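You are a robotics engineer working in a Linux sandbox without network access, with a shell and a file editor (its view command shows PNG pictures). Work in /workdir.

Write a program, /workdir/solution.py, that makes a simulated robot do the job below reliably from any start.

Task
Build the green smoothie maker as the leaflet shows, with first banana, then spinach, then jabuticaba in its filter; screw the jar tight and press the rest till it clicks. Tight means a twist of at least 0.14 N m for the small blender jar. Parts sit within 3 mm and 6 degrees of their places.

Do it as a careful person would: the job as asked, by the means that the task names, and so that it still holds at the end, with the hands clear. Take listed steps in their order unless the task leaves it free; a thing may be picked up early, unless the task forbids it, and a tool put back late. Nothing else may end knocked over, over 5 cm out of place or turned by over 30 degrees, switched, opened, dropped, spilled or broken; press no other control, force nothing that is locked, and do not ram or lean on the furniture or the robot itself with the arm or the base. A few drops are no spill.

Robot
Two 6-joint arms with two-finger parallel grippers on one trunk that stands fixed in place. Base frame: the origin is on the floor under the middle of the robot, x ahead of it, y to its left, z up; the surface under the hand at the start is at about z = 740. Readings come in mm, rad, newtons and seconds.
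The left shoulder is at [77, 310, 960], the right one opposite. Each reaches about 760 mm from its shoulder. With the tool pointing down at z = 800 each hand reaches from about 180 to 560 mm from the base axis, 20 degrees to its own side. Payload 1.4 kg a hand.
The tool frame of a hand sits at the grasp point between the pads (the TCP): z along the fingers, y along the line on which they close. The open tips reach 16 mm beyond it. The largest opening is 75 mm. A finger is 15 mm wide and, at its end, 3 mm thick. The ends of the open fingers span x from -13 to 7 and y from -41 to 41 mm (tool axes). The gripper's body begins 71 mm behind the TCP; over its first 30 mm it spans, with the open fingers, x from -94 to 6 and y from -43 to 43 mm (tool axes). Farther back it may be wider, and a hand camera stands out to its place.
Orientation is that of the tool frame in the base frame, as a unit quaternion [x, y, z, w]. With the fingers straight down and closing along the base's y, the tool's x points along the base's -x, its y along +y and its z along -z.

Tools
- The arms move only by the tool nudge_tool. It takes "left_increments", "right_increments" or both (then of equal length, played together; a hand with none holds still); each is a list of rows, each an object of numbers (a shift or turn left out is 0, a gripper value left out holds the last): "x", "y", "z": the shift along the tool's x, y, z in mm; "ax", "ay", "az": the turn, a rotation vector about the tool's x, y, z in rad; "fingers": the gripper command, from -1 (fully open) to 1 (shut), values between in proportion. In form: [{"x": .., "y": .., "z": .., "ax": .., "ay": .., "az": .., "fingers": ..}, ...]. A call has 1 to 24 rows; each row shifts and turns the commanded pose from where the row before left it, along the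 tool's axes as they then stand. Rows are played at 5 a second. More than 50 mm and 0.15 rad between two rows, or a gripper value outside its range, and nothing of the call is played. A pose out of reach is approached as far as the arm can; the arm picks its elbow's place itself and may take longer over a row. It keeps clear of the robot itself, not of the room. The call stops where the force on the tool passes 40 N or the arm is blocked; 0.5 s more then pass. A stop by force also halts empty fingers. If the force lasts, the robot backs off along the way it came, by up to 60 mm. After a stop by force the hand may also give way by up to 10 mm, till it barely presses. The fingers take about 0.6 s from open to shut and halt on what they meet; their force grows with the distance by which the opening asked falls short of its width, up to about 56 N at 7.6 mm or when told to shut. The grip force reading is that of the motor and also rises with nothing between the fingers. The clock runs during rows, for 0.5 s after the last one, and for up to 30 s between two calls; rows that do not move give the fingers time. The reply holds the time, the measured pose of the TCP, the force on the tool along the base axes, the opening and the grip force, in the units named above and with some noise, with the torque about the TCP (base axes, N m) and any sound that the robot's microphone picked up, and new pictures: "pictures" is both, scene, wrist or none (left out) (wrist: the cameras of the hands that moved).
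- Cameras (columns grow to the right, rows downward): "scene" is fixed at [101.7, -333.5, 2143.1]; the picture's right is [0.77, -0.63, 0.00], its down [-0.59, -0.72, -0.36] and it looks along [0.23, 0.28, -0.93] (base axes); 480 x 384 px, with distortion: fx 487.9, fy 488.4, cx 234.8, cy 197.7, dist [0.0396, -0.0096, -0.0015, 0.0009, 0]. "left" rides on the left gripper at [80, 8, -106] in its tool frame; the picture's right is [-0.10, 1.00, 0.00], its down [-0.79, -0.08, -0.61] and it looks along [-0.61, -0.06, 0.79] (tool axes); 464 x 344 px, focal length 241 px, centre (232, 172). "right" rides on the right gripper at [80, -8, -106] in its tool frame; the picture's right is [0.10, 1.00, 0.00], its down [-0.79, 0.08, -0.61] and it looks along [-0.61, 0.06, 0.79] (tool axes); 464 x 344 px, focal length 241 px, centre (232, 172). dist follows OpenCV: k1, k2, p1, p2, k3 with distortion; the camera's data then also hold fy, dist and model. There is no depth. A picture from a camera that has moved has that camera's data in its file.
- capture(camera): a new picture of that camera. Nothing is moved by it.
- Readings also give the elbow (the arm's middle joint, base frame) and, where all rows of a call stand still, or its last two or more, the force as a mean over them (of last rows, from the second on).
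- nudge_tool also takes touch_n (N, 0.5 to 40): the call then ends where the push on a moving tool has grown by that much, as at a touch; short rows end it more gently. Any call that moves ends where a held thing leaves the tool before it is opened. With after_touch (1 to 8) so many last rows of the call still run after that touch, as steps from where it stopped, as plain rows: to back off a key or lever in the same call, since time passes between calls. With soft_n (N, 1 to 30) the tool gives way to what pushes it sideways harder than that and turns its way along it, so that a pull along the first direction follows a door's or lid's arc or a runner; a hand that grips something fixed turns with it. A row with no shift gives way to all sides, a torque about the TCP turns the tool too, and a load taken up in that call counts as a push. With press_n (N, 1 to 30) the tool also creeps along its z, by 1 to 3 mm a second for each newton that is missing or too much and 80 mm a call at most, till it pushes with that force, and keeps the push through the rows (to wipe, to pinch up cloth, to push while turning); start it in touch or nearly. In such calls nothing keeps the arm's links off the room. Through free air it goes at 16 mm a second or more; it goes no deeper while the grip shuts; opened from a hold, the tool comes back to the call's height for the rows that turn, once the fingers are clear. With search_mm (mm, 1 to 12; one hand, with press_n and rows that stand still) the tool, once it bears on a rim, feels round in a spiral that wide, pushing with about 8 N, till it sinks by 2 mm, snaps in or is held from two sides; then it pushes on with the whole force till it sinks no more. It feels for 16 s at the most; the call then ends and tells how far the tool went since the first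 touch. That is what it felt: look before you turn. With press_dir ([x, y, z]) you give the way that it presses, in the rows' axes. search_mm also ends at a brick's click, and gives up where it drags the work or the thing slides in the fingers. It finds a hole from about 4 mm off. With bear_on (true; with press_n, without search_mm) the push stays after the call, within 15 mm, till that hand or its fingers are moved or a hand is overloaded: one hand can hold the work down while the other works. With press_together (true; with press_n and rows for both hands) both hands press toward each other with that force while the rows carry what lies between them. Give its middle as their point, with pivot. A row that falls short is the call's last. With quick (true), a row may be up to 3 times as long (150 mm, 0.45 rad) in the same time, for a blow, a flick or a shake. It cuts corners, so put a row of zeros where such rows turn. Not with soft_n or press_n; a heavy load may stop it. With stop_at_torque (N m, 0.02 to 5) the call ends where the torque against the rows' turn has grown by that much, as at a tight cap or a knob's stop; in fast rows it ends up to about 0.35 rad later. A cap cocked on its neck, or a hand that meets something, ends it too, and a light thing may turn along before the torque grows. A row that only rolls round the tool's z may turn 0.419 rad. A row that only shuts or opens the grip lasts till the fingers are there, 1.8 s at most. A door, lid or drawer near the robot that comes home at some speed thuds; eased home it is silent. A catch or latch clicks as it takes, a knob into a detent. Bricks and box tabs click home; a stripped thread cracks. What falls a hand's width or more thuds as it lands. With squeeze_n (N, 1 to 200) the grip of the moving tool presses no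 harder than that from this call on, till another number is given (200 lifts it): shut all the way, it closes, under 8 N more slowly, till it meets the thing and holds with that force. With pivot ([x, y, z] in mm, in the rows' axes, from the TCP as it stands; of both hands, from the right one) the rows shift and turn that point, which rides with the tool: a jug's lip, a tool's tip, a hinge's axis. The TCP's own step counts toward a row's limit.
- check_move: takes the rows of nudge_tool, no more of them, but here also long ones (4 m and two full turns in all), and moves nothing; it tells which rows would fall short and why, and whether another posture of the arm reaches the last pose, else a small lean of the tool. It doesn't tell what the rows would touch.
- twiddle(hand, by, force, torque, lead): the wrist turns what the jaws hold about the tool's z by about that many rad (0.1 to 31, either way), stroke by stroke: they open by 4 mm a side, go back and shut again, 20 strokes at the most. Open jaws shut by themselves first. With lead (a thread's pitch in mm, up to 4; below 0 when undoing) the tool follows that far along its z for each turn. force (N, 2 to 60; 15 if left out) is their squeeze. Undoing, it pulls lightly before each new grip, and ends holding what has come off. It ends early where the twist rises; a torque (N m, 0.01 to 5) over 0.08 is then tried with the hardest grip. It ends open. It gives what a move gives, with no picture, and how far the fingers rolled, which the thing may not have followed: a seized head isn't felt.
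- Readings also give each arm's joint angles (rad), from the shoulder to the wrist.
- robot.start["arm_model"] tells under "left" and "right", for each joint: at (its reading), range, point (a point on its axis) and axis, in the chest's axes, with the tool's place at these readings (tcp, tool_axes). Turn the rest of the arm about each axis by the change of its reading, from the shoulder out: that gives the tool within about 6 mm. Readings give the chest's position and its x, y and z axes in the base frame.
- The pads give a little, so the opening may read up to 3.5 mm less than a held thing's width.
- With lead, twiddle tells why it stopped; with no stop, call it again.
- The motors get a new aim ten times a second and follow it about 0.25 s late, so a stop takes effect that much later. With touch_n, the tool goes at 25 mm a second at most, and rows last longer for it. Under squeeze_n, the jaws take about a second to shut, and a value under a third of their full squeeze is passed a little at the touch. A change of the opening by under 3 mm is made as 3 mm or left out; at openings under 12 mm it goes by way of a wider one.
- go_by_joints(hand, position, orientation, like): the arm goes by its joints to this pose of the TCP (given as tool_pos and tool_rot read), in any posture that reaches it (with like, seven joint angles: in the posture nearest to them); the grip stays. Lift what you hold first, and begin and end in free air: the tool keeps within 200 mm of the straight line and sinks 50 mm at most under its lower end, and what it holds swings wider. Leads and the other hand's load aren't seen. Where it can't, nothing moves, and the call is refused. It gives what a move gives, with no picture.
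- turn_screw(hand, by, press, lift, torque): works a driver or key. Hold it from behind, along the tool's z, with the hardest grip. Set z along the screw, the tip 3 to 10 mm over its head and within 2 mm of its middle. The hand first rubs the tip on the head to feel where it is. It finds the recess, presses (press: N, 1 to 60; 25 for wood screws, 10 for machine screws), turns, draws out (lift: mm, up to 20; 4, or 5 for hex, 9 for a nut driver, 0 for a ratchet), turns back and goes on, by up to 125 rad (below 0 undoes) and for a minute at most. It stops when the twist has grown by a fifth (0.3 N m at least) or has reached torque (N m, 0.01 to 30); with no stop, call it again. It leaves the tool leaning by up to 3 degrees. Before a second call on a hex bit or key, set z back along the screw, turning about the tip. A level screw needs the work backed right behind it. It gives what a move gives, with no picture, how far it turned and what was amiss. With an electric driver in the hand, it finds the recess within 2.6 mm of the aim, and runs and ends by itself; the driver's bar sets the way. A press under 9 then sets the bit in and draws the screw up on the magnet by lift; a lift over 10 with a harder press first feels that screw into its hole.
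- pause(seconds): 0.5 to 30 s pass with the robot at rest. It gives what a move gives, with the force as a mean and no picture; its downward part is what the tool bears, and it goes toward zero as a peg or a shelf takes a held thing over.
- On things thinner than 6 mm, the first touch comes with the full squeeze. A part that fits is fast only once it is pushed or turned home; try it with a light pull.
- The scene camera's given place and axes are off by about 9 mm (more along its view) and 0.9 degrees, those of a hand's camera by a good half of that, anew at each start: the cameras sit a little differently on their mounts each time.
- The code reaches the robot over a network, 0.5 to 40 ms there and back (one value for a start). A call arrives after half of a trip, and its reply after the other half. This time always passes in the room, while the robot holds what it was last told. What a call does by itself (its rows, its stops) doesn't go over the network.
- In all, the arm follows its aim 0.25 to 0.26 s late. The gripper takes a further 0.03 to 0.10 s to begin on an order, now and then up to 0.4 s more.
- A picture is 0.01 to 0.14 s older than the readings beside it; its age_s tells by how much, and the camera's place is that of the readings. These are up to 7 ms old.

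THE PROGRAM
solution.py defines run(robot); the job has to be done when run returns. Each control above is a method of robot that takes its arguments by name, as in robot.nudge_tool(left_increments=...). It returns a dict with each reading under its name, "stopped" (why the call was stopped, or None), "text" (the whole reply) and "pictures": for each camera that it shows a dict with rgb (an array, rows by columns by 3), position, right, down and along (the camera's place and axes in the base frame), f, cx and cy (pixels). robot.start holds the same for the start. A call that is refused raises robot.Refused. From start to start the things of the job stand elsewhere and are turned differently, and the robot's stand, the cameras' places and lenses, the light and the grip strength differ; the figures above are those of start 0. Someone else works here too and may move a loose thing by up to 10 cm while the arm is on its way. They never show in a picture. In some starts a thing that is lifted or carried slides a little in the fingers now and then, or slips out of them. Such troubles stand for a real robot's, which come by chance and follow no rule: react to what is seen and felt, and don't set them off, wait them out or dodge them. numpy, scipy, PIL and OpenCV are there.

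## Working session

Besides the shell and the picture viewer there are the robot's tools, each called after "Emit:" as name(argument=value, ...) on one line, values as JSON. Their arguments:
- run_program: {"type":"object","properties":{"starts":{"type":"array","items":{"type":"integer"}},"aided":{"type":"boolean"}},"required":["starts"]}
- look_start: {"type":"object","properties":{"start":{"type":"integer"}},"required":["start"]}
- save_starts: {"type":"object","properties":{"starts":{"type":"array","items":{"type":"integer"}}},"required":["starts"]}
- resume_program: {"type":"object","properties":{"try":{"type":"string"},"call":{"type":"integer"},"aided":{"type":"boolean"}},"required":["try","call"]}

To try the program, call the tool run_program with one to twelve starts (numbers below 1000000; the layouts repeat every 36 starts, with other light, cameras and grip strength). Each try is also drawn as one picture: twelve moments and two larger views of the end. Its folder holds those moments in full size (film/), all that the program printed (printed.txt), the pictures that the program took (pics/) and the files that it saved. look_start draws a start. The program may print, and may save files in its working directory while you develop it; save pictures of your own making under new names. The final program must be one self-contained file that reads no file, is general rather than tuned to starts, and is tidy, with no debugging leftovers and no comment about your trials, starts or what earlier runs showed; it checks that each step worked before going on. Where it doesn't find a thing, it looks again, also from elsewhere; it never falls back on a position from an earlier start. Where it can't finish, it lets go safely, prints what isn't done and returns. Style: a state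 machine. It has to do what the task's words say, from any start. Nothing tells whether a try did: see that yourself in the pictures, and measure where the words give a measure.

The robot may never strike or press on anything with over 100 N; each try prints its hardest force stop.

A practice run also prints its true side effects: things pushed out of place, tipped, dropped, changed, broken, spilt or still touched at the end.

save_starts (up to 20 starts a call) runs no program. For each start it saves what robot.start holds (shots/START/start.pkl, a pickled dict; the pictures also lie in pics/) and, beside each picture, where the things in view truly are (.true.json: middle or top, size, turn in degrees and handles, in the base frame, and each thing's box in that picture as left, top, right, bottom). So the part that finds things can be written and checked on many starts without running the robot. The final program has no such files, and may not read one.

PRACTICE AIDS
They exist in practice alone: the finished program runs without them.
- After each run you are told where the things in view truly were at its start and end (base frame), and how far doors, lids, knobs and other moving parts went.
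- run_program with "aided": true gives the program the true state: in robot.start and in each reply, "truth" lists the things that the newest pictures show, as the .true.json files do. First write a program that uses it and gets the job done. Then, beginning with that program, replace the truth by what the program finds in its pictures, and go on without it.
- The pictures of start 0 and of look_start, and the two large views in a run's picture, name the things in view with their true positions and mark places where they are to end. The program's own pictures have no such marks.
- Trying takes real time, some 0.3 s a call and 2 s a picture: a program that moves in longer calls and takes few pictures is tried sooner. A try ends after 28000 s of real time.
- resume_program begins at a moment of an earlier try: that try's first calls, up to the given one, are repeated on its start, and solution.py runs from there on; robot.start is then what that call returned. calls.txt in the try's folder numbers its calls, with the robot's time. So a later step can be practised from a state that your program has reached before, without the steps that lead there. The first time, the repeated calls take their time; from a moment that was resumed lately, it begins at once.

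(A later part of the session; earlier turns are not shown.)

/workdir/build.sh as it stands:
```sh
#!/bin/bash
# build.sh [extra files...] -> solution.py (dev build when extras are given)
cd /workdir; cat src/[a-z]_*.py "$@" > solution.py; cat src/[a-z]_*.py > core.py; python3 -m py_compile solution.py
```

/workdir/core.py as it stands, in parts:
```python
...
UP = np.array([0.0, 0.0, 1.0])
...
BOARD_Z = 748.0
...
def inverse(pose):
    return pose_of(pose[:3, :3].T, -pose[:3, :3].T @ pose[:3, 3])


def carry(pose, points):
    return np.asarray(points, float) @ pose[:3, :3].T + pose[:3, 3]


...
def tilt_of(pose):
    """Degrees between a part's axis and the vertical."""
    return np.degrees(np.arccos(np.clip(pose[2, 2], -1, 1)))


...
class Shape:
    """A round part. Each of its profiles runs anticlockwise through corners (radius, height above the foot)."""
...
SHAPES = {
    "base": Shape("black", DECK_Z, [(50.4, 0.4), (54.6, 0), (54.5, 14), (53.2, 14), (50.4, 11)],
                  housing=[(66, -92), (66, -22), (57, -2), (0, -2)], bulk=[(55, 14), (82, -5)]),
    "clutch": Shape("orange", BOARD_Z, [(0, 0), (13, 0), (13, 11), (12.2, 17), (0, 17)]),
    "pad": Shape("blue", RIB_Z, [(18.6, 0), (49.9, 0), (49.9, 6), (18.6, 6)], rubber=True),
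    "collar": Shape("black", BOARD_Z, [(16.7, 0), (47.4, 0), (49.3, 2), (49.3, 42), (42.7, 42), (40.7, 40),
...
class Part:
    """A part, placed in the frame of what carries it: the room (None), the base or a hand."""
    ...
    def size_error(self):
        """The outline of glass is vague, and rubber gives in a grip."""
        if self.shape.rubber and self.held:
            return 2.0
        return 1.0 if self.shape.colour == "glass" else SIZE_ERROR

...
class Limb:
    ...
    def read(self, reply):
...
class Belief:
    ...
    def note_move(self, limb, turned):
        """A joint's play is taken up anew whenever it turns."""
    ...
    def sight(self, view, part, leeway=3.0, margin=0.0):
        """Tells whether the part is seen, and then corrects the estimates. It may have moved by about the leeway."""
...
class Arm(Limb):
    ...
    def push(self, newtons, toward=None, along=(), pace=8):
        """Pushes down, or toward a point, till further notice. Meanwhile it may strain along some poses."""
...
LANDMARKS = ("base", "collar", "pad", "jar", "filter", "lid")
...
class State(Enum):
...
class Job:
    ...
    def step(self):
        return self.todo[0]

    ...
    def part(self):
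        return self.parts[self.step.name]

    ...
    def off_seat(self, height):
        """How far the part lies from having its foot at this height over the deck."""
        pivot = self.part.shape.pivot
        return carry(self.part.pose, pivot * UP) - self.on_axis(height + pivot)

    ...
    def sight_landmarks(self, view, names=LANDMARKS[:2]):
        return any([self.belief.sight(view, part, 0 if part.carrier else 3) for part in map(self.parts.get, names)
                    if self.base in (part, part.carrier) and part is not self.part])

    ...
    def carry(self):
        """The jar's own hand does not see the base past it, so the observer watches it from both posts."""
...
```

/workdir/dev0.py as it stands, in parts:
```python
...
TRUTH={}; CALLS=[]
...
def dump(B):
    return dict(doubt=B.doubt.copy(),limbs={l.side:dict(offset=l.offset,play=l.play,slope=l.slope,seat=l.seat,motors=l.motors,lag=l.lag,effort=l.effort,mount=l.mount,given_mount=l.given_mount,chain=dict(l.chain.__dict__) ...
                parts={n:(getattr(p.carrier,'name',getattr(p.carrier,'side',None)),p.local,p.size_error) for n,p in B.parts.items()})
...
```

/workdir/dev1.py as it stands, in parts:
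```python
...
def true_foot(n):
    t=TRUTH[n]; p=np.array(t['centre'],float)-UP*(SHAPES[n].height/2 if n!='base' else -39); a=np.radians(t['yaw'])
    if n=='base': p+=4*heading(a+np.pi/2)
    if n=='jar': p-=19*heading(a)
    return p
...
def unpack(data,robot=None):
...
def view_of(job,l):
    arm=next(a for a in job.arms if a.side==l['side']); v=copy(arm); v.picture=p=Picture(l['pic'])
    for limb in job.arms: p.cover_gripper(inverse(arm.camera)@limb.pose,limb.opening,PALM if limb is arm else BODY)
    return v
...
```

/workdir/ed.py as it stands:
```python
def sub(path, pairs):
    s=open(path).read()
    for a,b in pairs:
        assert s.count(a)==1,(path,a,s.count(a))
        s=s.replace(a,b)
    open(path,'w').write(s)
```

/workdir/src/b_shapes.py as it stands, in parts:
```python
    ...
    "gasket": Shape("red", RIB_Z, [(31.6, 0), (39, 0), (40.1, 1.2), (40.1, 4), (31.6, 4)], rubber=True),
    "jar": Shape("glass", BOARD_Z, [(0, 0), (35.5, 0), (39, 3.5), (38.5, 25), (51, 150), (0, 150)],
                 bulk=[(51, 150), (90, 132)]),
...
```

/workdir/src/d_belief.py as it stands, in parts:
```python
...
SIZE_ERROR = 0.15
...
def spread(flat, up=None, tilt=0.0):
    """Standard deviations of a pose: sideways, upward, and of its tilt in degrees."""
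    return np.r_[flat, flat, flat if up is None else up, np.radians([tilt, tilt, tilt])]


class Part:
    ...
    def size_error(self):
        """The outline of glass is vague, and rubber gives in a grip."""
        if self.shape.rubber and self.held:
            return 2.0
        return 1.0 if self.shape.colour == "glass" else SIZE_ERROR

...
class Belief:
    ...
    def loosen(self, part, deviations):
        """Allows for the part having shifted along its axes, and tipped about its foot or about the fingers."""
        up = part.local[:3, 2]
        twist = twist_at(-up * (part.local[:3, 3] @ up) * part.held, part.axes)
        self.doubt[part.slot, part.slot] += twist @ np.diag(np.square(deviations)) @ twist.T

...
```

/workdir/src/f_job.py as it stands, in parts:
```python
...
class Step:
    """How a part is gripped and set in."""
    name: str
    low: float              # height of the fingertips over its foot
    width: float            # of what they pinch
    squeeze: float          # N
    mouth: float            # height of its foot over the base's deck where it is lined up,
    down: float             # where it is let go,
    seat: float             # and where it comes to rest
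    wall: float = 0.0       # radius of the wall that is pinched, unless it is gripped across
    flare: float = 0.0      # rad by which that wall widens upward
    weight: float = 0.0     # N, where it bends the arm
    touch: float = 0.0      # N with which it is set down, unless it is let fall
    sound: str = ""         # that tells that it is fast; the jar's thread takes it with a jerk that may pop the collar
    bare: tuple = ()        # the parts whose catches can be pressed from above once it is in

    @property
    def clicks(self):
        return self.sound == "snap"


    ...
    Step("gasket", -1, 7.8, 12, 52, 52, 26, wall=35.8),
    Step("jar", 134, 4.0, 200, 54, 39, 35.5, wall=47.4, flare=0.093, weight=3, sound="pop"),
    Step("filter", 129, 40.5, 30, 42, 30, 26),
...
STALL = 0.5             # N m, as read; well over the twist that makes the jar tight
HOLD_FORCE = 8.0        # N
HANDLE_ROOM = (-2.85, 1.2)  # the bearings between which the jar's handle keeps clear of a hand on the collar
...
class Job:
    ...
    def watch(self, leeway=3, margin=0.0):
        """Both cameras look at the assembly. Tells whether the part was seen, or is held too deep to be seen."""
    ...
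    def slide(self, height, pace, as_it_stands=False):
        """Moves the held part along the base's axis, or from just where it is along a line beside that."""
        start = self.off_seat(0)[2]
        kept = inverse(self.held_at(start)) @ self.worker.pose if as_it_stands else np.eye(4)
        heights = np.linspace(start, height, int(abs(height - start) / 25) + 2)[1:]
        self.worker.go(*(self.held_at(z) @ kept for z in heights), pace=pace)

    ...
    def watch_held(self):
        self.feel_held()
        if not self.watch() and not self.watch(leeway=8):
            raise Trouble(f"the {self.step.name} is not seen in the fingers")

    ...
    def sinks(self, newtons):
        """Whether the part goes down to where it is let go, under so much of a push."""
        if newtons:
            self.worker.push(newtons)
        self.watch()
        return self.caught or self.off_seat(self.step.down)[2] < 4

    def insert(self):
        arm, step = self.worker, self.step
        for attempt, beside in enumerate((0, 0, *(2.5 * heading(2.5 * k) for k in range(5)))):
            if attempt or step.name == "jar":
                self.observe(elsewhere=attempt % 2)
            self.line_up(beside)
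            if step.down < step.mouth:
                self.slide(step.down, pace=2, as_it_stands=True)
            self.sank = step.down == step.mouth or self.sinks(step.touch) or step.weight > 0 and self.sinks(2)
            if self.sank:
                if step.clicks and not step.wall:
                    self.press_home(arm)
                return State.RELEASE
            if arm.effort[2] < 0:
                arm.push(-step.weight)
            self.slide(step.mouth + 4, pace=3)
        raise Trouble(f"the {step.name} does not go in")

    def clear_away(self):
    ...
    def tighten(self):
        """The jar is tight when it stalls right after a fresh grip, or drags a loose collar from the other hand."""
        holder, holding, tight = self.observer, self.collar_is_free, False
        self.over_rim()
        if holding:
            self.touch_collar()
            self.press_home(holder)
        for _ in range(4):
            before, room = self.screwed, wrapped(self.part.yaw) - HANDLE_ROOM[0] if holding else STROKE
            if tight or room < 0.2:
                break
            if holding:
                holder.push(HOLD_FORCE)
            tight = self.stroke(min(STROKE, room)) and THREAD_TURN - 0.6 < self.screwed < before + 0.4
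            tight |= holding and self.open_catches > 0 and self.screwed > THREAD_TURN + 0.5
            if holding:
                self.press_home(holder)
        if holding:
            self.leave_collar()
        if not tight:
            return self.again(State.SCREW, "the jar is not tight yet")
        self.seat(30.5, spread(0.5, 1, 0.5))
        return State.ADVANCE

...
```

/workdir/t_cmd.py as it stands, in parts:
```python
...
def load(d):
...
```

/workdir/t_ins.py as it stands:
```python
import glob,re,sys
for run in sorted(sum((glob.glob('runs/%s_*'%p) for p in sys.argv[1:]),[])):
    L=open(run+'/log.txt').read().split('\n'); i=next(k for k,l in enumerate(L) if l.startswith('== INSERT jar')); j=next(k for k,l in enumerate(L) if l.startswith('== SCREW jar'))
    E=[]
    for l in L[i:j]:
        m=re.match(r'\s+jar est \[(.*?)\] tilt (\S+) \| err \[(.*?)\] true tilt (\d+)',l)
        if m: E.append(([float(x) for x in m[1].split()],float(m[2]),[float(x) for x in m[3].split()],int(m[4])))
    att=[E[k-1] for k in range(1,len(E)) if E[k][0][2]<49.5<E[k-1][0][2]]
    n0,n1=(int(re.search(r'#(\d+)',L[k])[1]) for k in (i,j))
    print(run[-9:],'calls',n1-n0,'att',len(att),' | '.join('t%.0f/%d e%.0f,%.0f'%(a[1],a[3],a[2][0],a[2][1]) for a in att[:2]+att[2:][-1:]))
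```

```bash
cd /workdir && sed -n 25,60p t_jar.py | cut -c1-220; nproc; grep -n "jar est\|def spy_watch\|est'" dev1.py | head -5; grep -n -A10 "def .*watch" dev1.py | cut -c1-260 | head -24
```

```text
    job=unpack(L[0][0]['job']); B=job.belief; out=[]
    for l,J in L[:30]:
        TRUTH.update(l['truth'])
        for a,b in zip(job.arms,J.arms):
            before=a.angles
            for k in ('reading','motors','angles','opening'): setattr(a,k,getattr(b,k))
            B.note_move(a,a.angles-before)
        v=view_of(job,l); w=l['side']==job.worker.side
        job.sight_landmarks(v)
        if job.off_seat(0)[:2]@job.off_seat(0)[:2]>900: continue
        job.sight_landmarks(v,LANDMARKS[2:]); sight_jar(job,v,w)
        if w and J.state is State.INSERT:
            p=job.part; c=carry(p.pose,75*UP); c=carry(inverse(job.base.pose),c)-75*UP
            out.append(np.linalg.norm((c-(true_foot('jar')-true_foot('base')))[:2]))
    allerr+=out; P(run[-3:],' '.join('%.0f'%e for e in out),end=' | ',flush=True)
P('\n',V,'rms %.2f'%np.sqrt(np.mean(np.square(allerr))),'n>3:',sum(e>3 for e in allerr),len(allerr))
2
33:                extra=[l for l in o['text'].split('\n') if l.strip() and not l.startswith(('left_','right_','t:','chest','left joints','right joints','stops so far','taken'))]
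```

```bash
cd /workdir && grep -n "est" dev1.py | cut -c1-420 | tail -4; cat > t_jar2.py <<'E'
# t_jar2.py DR RUNS... : replays the jar's carry/insert looks with its radii changed
import sys,pickle,glob,re,numpy as np
exec(open('core.py').read()+open('dev1.py').read())
P=__builtins__.print; V=sys.argv[1]; E=[]; TT=[]
opt=dict(dr=0,lee=3,size=1.0,top=0,bot=0); opt.update({k:float(v) for k,v in (a.split('=') for a in V.split(',') if a)})
dr,top,bot=opt['dr'],opt['top'],opt['bot']
SHAPES['jar']=Shape("glass", BOARD_Z, [(0, 0), (35.5+dr+bot, 0), (39+dr+bot, 3.5), (38.5+dr+bot, 25), (51+dr+top, 150), (0, 150)], bulk=[(51, 150), (90, 132)])
_se=Part.size_error.fget
Part.size_error=property(lambda s: opt['size'] if s.shape.colour=='glass' else _se(s))
for g in sys.argv[2:]:
  for run in sorted(glob.glob('runs/%s*'%g)):
    cache='/tmp/jar_%s.pkl'%run[5:]
    try: LL=pickle.load(open(cache,'rb'))
    except Exception:
        LL=[]
        for l in pickle.load(open(run+'/looks.pkl','rb')):
            J=unpack(l['job'])
            if J.todo and J.step.name=='jar' and J.part.held and J.state in (State.CARRY,State.INSERT): LL.append(l)
            elif LL: break
        pickle.dump(LL[:30],open(cache,'wb'))
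    L=[(l,unpack(l['job'])) for l in LL[:30]]
    if len(L)<5: continue
    job=unpack(L[0][0]['job']); B=job.belief; n=0
    for l,J in L:
        TRUTH.update(l['truth'])
        for a,b in zip(job.arms,J.arms):
            before=a.angles
            for k in ('reading','motors','angles','opening'): setattr(a,k,getattr(b,k))
            B.note_move(a,a.angles-before)
        v=view_of(job,l); w=l['side']==job.worker.side
        job.sight_landmarks(v)
        if job.off_seat(0)[:2]@job.off_seat(0)[:2]>900: continue
        job.sight_landmarks(v,LANDMARKS[2:])
        if not w: seen=B.sight(v,job.part,opt['lee'])
        elif not seen: B.sight(v,job.part,0)
        if w and J.state is State.INSERT:
            p=job.part; c=carry(p.pose,75*UP); c=carry(inverse(job.base.pose),c)-75*UP
            E.append(c-(true_foot('jar')-true_foot('base'))); TT.append((tilt_of(inverse(job.base.pose)@p.pose),TRUTH['jar']['tilt'])); n+=1
            if n>=2: break
E=np.array(E); TT=np.array(TT)
P(V,len(E),'mean',E.mean(0).round(2).tolist(),'sd',E.std(0).round(2).tolist(),'rms xy %.2f'%np.sqrt((E[:,:2]**2).sum(1).mean()),'tilt est %.1f true %.1f rms %.1f'%(*TT.mean(0),np.sqrt((np.diff(TT)**2).mean())))
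E
time (timeout 550 python3 t_jar2.py dr=0 061 062 065)
```

```text
33:                extra=[l for l in o['text'].split('\n') if l.strip() and not l.startswith(('left_','right_','t:','chest','left joints','right joints','stops so far','taken'))]
72:    s='   %s est %s tilt %.1f'%(n,c,tilt_of(p.pose))
dr=0 72 mean [-0.6, 1.57, -0.24] sd [1.17, 1.27, 1.6] rms xy 2.41 tilt est 1.7 true 1.7 rms 1.5
real	2m3.826s
user	2m23.208s
sys	0m3.723s
```

```bash
cd /workdir && export OMP_NUM_THREADS=1 OPENBLAS_NUM_THREADS=1; (for v in dr=0.4 dr=0.8 size=2.5; do timeout 280 python3 t_jar2.py $v 061 062 065; done) & (for v in lee=0 dr=0.4,lee=1.5 top=0.6; do timeout 280 python3 t_jar2.py $v 061 062 065; done); wait
```

```text
lee=0 72 mean [-0.34, 0.81, 1.13] sd [1.1, 1.23, 1.39] rms xy 1.87 tilt est 1.6 true 1.7 rms 0.4
dr=0.4 72 mean [-0.27, 1.08, 0.57] sd [1.2, 1.31, 1.88] rms xy 2.09 tilt est 1.8 true 1.7 rms 1.4
dr=0.4,lee=1.5 72 mean [-0.41, 0.99, 0.78] sd [1.18, 1.14, 1.8] rms xy 1.96 tilt est 1.7 true 1.7 rms 1.0
dr=0.8 72 mean [0.05, 0.6, 1.37] sd [1.1, 1.35, 2.15] rms xy 1.84 tilt est 1.8 true 1.7 rms 1.4
top=0.6 72 mean [-0.48, 1.4, 0.23] sd [1.14, 1.19, 2.01] rms xy 2.22 tilt est 1.9 true 1.7 rms 1.7
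size=2.5 72 mean [-0.83, 1.69, 0.48] sd [1.56, 1.88, 1.78] rms xy 3.09 tilt est 1.8 true 1.7 rms 1.5
```

```bash
cd /workdir && export OMP_NUM_THREADS=1 OPENBLAS_NUM_THREADS=1; sed -i "s/opt=dict(dr=0,/opt=dict(n=2,dr=0,/; s/if n>=2: break/if n>=opt['n']: break/" t_jar2.py; sed -i "s/^P(V,len(E)/P(V,'n>3.5: %d'%(np.linalg.norm(E[:,:2],axis=1)>3.5).sum(),'dt>2.5: %d'%(abs(np.diff(TT))>2.5).sum(),len(E)/" t_jar2.py; (for v in lee=0,dr=0.4 lee=0,dr=0.8 lee=0,dr=0.4,n=9; do timeout 280 python3 t_jar2.py $v 061 062 065; done) & (for v in lee=0,dr=0.4,size=0.6 lee=0,dr=0.4,bot=0.4 lee=3,n=9; do timeout 280 python3 t_jar2.py $v 061 062 065; done); wait
```

```text
lee=0,dr=0.4 n>3.5: 5 dt>2.5: 0 72 mean [-0.17, 0.49, 1.69] sd [1.13, 1.26, 1.5] rms xy 1.77 tilt est 1.6 true 1.7 rms 0.4
lee=0,dr=0.4,size=0.6 n>3.5: 0 dt>2.5: 0 72 mean [0.07, 0.26, 1.39] sd [0.99, 1.01, 1.42] rms xy 1.44 tilt est 1.6 true 1.7 rms 0.5
lee=0,dr=0.8 n>3.5: 3 dt>2.5: 0 72 mean [0.08, 0.0, 2.29] sd [1.04, 1.36, 1.47] rms xy 1.71 tilt est 1.7 true 1.7 rms 0.5
lee=0,dr=0.4,bot=0.4 n>3.5: 3 dt>2.5: 0 72 mean [-0.13, 0.39, 2.03] sd [1.15, 1.24, 1.48] rms xy 1.74 tilt est 1.7 true 1.7 rms 0.5
lee=0,dr=0.4,n=9 n>3.5: 24 dt>2.5: 3 217 mean [-0.71, 0.45, 1.26] sd [1.68, 1.4, 1.86] rms xy 2.34 tilt est 2.2 true 2.5 rms 0.8
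lee=3,n=9 n>3.5: 34 dt>2.5: 51 217 mean [-0.49, 1.24, -0.93] sd [1.35, 1.62, 2.12] rms xy 2.50 tilt est 2.2 true 2.5 rms 2.0
```

```bash
cd /workdir && export OMP_NUM_THREADS=1 OPENBLAS_NUM_THREADS=1; (for v in lee=0,dr=0.4,size=0.3 lee=0,dr=0.2,size=0.3 lee=0,dr=0.3,size=0.45,n=9; do timeout 280 python3 t_jar2.py $v 061 062 065; done) & (for v in lee=0,dr=0,size=0.3 lee=0,dr=0.2,size=0.6 lee=0,dr=0.3,size=0.15,n=9; do timeout 280 python3 t_jar2.py $v 061 062 065; done); wait
```

```text
lee=0,dr=0,size=0.3 n>3.5: 6 dt>2.5: 0 72 mean [-0.22, 0.62, 0.13] sd [1.14, 1.75, 1.24] rms xy 2.18 tilt est 1.5 true 1.7 rms 0.6
lee=0,dr=0.4,size=0.3 n>3.5: 5 dt>2.5: 0 72 mean [0.16, 0.03, 0.84] sd [1.19, 1.49, 1.48] rms xy 1.91 tilt est 1.6 true 1.7 rms 0.5
lee=0,dr=0.2,size=0.6 n>3.5: 0 dt>2.5: 0 72 mean [-0.1, 0.42, 1.13] sd [1.14, 1.07, 1.42] rms xy 1.62 tilt est 1.6 true 1.7 rms 0.5
lee=0,dr=0.2,size=0.3 n>3.5: 2 dt>2.5: 0 72 mean [-0.0, 0.33, 0.62] sd [1.19, 1.32, 1.36] rms xy 1.80 tilt est 1.5 true 1.7 rms 0.6
lee=0,dr=0.3,size=0.15,n=9 n>3.5: 15 dt>2.5: 4 217 mean [-0.61, 0.24, 0.1] sd [2.29, 1.29, 1.57] rms xy 2.70 tilt est 2.1 true 2.5 rms 0.9
lee=0,dr=0.3,size=0.45,n=9 n>3.5: 10 dt>2.5: 3 217 mean [-0.55, 0.21, 0.54] sd [1.77, 1.19, 1.82] rms xy 2.22 tilt est 2.2 true 2.5 rms 0.9
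```

```bash
cd /workdir && cat > t_rep2.py <<'E'
# t_rep2.py PART OPTS RUNS... : replays a held part's carry/insert looks
import sys,pickle,glob,re,numpy as np
exec(open('core.py').read()+open('dev1.py').read())
P=__builtins__.print; N,V=sys.argv[1:3]; E=[]; TT=[]; per=[]
opt=dict(n=2,lee=3,size=-1,v=0); opt.update({k:float(v) for k,v in (a.split('=') for a in V.split(',') if a)})
_se=Part.size_error.fget
Part.size_error=property(lambda s: opt['size'] if s.name==N and opt['size']>0 else _se(s))
for g in sys.argv[3:]:
  for run in sorted(glob.glob('runs/%s*'%g)):
    cache='/tmp/%s_%s.pkl'%(N,run[5:])
    try: LL=pickle.load(open(cache,'rb'))
    except Exception:
        LL=[]
        for l in pickle.load(open(run+'/looks.pkl','rb')):
            J=unpack(l['job'])
            if J.todo and J.step.name==N and J.part.held and J.state in (State.CARRY,State.INSERT): LL.append(l)
            elif LL: break
        pickle.dump(LL[:30],open(cache,'wb'))
    L=[(l,unpack(l['job'])) for l in LL[:30]]
    if len(L)<5: continue
    job=unpack(L[0][0]['job']); B=job.belief; n=0; H=job.part.shape.height/2; seen=False; row=[]
    for l,J in L:
        TRUTH.update(l['truth'])
        for a,b in zip(job.arms,J.arms):
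            before=a.angles
            for k in ('reading','motors','angles','opening'): setattr(a,k,getattr(b,k))
            B.note_move(a,a.angles-before)
        v=view_of(job,l); w=l['side']==job.worker.side
        job.sight_landmarks(v)
        if job.off_seat(0)[:2]@job.off_seat(0)[:2]>900: continue
        job.sight_landmarks(v,LANDMARKS[2:]); deep=job.off_seat(job.top-45)[2]<0
        if N=='jar' and w:
            if not seen: B.sight(v,job.part,0)
        else: seen=B.sight(v,job.part,0 if deep else opt['lee'])
        if w and J.state is State.INSERT:
            p=job.part; c=carry(p.pose,H*UP); c=carry(inverse(job.base.pose),c)-H*UP
            E.append(c-(true_foot(N)-true_foot('base'))); TT.append((tilt_of(inverse(job.base.pose)@p.pose),TRUTH[N]['tilt'])); n+=1
            row.append('%.0f/%.0f'%(np.linalg.norm(E[-1][:2]),TT[-1][0]-TT[-1][1]))
            if n>=opt['n']: break
    if opt['v']: P(run[-4:],' '.join(row))
E=np.array(E); TT=np.array(TT)
P(N,V,'n>3.5: %d'%(np.linalg.norm(E[:,:2],axis=1)>3.5).sum(),'dt>2.5: %d'%(abs(np.diff(TT))>2.5).sum(),len(E),'mean',E.mean(0).round(2).tolist(),'sd',E.std(0).round(2).tolist(),'rms xy %.2f'%np.sqrt((E[:,:2]**2).sum(1).mean()),'tilt est %.1f true %.1f rms %.1f'%(*TT.mean(0),np.sqrt((np.diff(TT)**2).mean())))
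E
export OMP_NUM_THREADS=1 OPENBLAS_NUM_THREADS=1; (for v in lee=3 lee=0 lee=3,size=0.4; do timeout 280 python3 t_rep2.py filter $v 061 062 065; done) & (for v in lee=3,n=9 lee=0,dr=0.4,size=0.55,n=9; do timeout 280 python3 t_jar2.py $v 056 057 058 059 060; done); wait
```

```text
lee=3,n=9 n>3.5: 18 dt>2.5: 0 85 mean [0.06, -0.99, -0.35] sd [1.71, 1.77, 1.05] rms xy 2.66 tilt est 1.4 true 1.1 rms 0.7
lee=0,dr=0.4,size=0.55,n=9 n>3.5: 30 dt>2.5: 0 85 mean [0.78, -2.04, -0.23] sd [1.84, 2.33, 1.13] rms xy 3.69 tilt est 1.4 true 1.1 rms 0.7
filter lee=3 n>3.5: 1 dt>2.5: 0 72 mean [-0.07, -0.11, 0.16] sd [0.83, 0.91, 0.76] rms xy 1.24 tilt est 0.6 true 0.7 rms 0.4
filter lee=0 n>3.5: 3 dt>2.5: 2 72 mean [-0.32, -0.24, 0.15] sd [1.78, 1.14, 0.76] rms xy 2.15 tilt est 0.8 true 0.7 rms 1.0
filter lee=3,size=0.4 n>3.5: 0 dt>2.5: 0 72 mean [-0.08, -0.11, 0.14] sd [0.86, 0.93, 0.79] rms xy 1.28 tilt est 0.6 true 0.7 rms 0.4
```

```bash
cd /workdir && export OMP_NUM_THREADS=1 OPENBLAS_NUM_THREADS=1; ls -d runs/05[6-9]* runs/060* | sed 's/runs.//; s/_start/:/' | tr '\n' ' '; echo; sed -i "s/^    job=unpack(L\[0\]\[0\]\['job'\]); B=job.belief; n=0/&; k0=len(E)/; s/^E=np.array(E); TT/    if opt.get('v'): P(run[5:8],run[-4:],np.array(E[k0:])[:,1].round().astype(int).tolist(),end='; ')\n&/" t_jar2.py; (timeout 280 python3 t_jar2.py lee=3,n=5,v=1 056 057 058 059 060 > o1.txt;  timeout 280 python3 t_jar2.py lee=0,n=5,v=1 056 057 058 059 060 >> o1.txt) & (timeout 280 python3 t_jar2.py lee=0,dr=0.4,size=0.55,n=5,v=1 056 057 058 059 060 > o2.txt); wait; cat o1.txt o2.txt | tr -d ','; diff <(sed -n '/def observe/,/def look_twice/p' runs/056_start384/solution.py) <(sed -n '/def observe/,/def look_twice/p' src/f_job.py)
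```

```text
056:384 056:385 056:386 056:387 056:388 056:389 056:390 056:391 056:392 056:393 056:394 056:395 057:387 058:394 059:394 060:389 
056 t384 [-1 -1 -1]; 056 t385 [-1 0 -1 -1 0]; 056 t386 [-2 -2 -1 -1 -1]; 056 t388 [0 0 0 0 1]; 056 t389 [-3 -3 -3 -3 -4]; 056 t390 [0 1 0 1 0]; 056 t391 [1 0 0 0 -1]; 056 t392 [-5 -5 -4 -4 -5]; 056 t393 [-1 0 -1 -2 -1]; 056 t395 [0 0 0 -1 0]; 056 t384 [-1 -1 -1]; 056 t385 [-1 0 -1 -1 0]; 056 t386 [-2 -2 -1 -1 -1]; 056 t388 [0 0 0 0 1]; 056 t389 [-3 -3 -3 -3 -4]; 056 t390 [0 1 0 1 0]; 056 t391 [1 0 0 0 -1]; 056 t392 [-5 -5 -4 -4 -5]; 056 t393 [-1 0 -1 -2 -1]; 056 t395 [0 0 0 -1 0]; 056 t384 [-1 -1 -1]; 056 t385 [0 1 1 0 1]; 056 t386 [-3 -3 -3 -3 -3]; 056 t388 [0 0 0 0 0]; 056 t389 [-4 -5 -5 -5 -6]; 056 t390 [-1 1 -1 0 -1]; 056 t391 [0 -1 -1 -1 -2]; 056 t392 [-5 -6 -5 -5 -6]; 056 t393 [-3 -2 -3 -5 -4]; 056 t395 [-1 -1 -1 -2 -1]; 2c2
<         """Brings the observer to its post, and makes sure of the base."""
---
>         """Brings the observer to its post, or to one farther round, and makes sure of the base."""
4c4
<         distance, swing = (400, 0.45) if self.step.name == "jar" else (340 + 0.6 * self.step.wall, 0.25)
---
>         distance, swing = (400, 0.15) if self.step.name == "jar" else (340 + 0.6 * self.step.wall, 0.25)
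6c6
<             pose = arm.vantage(self.on_axis(height), distance, 62 - 8 * elsewhere, swing - 0.5 * elsewhere, below=12)
---
>             pose = arm.vantage(self.on_axis(height), distance, 62, 0.72 if elsewhere else swing, below=12)Traceback (most recent call last):
  File "/workdir/t_jar2.py", line 40, in <module>
    if opt.get('v'): P(run[5:8],run[-4:],np.array(E[k0:])[:,1].round().astype(int).tolist(),end='; ')
                                         ~~~~~~~~~~~~~~~~^^^^^
IndexError: too many indices for array: array is 1-dimensional, but 2 were indexed
Traceback (most recent call last):
  File "/workdir/t_jar2.py", line 40, in <module>
    if opt.get('v'): P(run[5:8],run[-4:],np.array(E[k0:])[:,1].round().astype(int).tolist(),end='; ')
                                         ~~~~~~~~~~~~~~~~^^^^^
IndexError: too many indices for array: array is 1-dimensional, but 2 were indexed
Traceback (most recent call last):
  File "/workdir/t_jar2.py", line 40, in <module>
    if opt.get('v'): P(run[5:8],run[-4:],np.array(E[k0:])[:,1].round().astype(int).tolist(),end='; ')
                                         ~~~~~~~~~~~~~~~~^^^^^
IndexError: too many indices for array: array is 1-dimensional, but 2 were indexed
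```

```bash
cd /workdir && python3 - <<'E'
from ed import sub
sub('src/b_shapes.py',[('[(0, 0), (35.5, 0), (39, 3.5), (38.5, 25), (51, 150), (0, 150)]','[(0, 0), (35.9, 0), (39.4, 3.5), (38.9, 25), (51.4, 150), (0, 150)]')])
sub('src/d_belief.py',[('return 1.0 if self.shape.colour == "glass" else SIZE_ERROR','return 0.65 if self.shape.colour == "glass" else SIZE_ERROR')])
sub('src/f_job.py',[
('''    bare: tuple = ()        # the parts whose catches can be pressed from above once it is in
''','''    bare: tuple = ()        # the parts whose catches can be pressed from above once it is in
    leeway: float = 3.0     # by which it may be seen to shift in the fingers; the outline of glass is too vague for that
'''),
('weight=3, sound="pop"),','weight=3, sound="pop", leeway=0),'),
('if not self.watch() and not self.watch(leeway=8):','if not self.watch(self.step.leeway) and not self.watch(leeway=8):'),
('''            self.worker.push(newtons)
        self.watch()
''','''            self.worker.push(newtons)
        self.watch(self.step.leeway)
'''),
('''            self.slide(step.mouth + 4, pace=3)
        raise''','''            self.slide(step.mouth + 4, pace=3)
            self.belief.loosen(self.part, spread(1, tilt=0.7))
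        raise'''),
('holder.push(HOLD_FORCE)','holder.push(HOLD_FORCE - self.tries / 2)'),
('HOLD_FORCE = 8.0        # N','HOLD_FORCE = 8.0        # N, and less after troubles, since a hard push may be cut short as a blocked move'),
])
E
awk 'length>120 {print FILENAME": "FNR": "length}' src/*.py; export OMP_NUM_THREADS=1 OPENBLAS_NUM_THREADS=1; (for p in lid cap; do timeout 280 python3 t_rep2.py $p lee=3 062 065; done) > o1.txt 2>&1; ./build.sh dev1.py; (timeout 200 python3 t_rep2.py filter lee=3 061 062 065 > o2.txt 2>&1) & (for p in lid cap; do timeout 140 python3 t_rep2.py $p lee=3 062 065; done) >> o1.txt 2>&1; wait; cat o1.txt o2.txt
```

```text
src/f_job.py: 21: 121
lid lee=3 n>3.5: 0 dt>2.5: 0 48 mean [-0.2, 0.2, -0.07] sd [0.49, 0.63, 0.39] rms xy 0.85 tilt est 1.0 true 0.9 rms 0.3
cap lee=3 n>3.5: 0 dt>2.5: 0 48 mean [0.12, -0.23, -0.25] sd [0.47, 0.55, 0.66] rms xy 0.77 tilt est 1.4 true 1.3 rms 0.6
lid lee=3 n>3.5: 0 dt>2.5: 0 48 mean [-0.23, 0.22, -0.09] sd [0.51, 0.65, 0.39] rms xy 0.89 tilt est 1.0 true 0.9 rms 0.3
cap lee=3 n>3.5: 0 dt>2.5: 0 48 mean [0.13, -0.21, -0.25] sd [0.48, 0.54, 0.66] rms xy 0.77 tilt est 1.4 true 1.3 rms 0.6
filter lee=3 n>3.5: 0 dt>2.5: 0 72 mean [-0.14, -0.03, 0.29] sd [0.88, 1.04, 0.85] rms xy 1.37 tilt est 0.6 true 0.7 rms 0.4
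```

```bash
cd /workdir && python3 - <<'E'
from ed import sub
sub('src/f_job.py',[('# by which it may be seen to shift in the fingers; the outline of glass is too vague for that','# by which it may be seen to shift in the fingers; the outline of glass is too vague')])
E
awk 'length>120 {print FILENAME": "FNR": "length}' src/*.py; ./build.sh dev1.py; mkdir -p old/v66; cp src/*.py old/v66/; timeout 300 python3 mock.py 1 | tail -2 | cut -c1-200
```

```text
TypeError: instrument.<locals>._() takes 2 positional arguments but 3 were given
```

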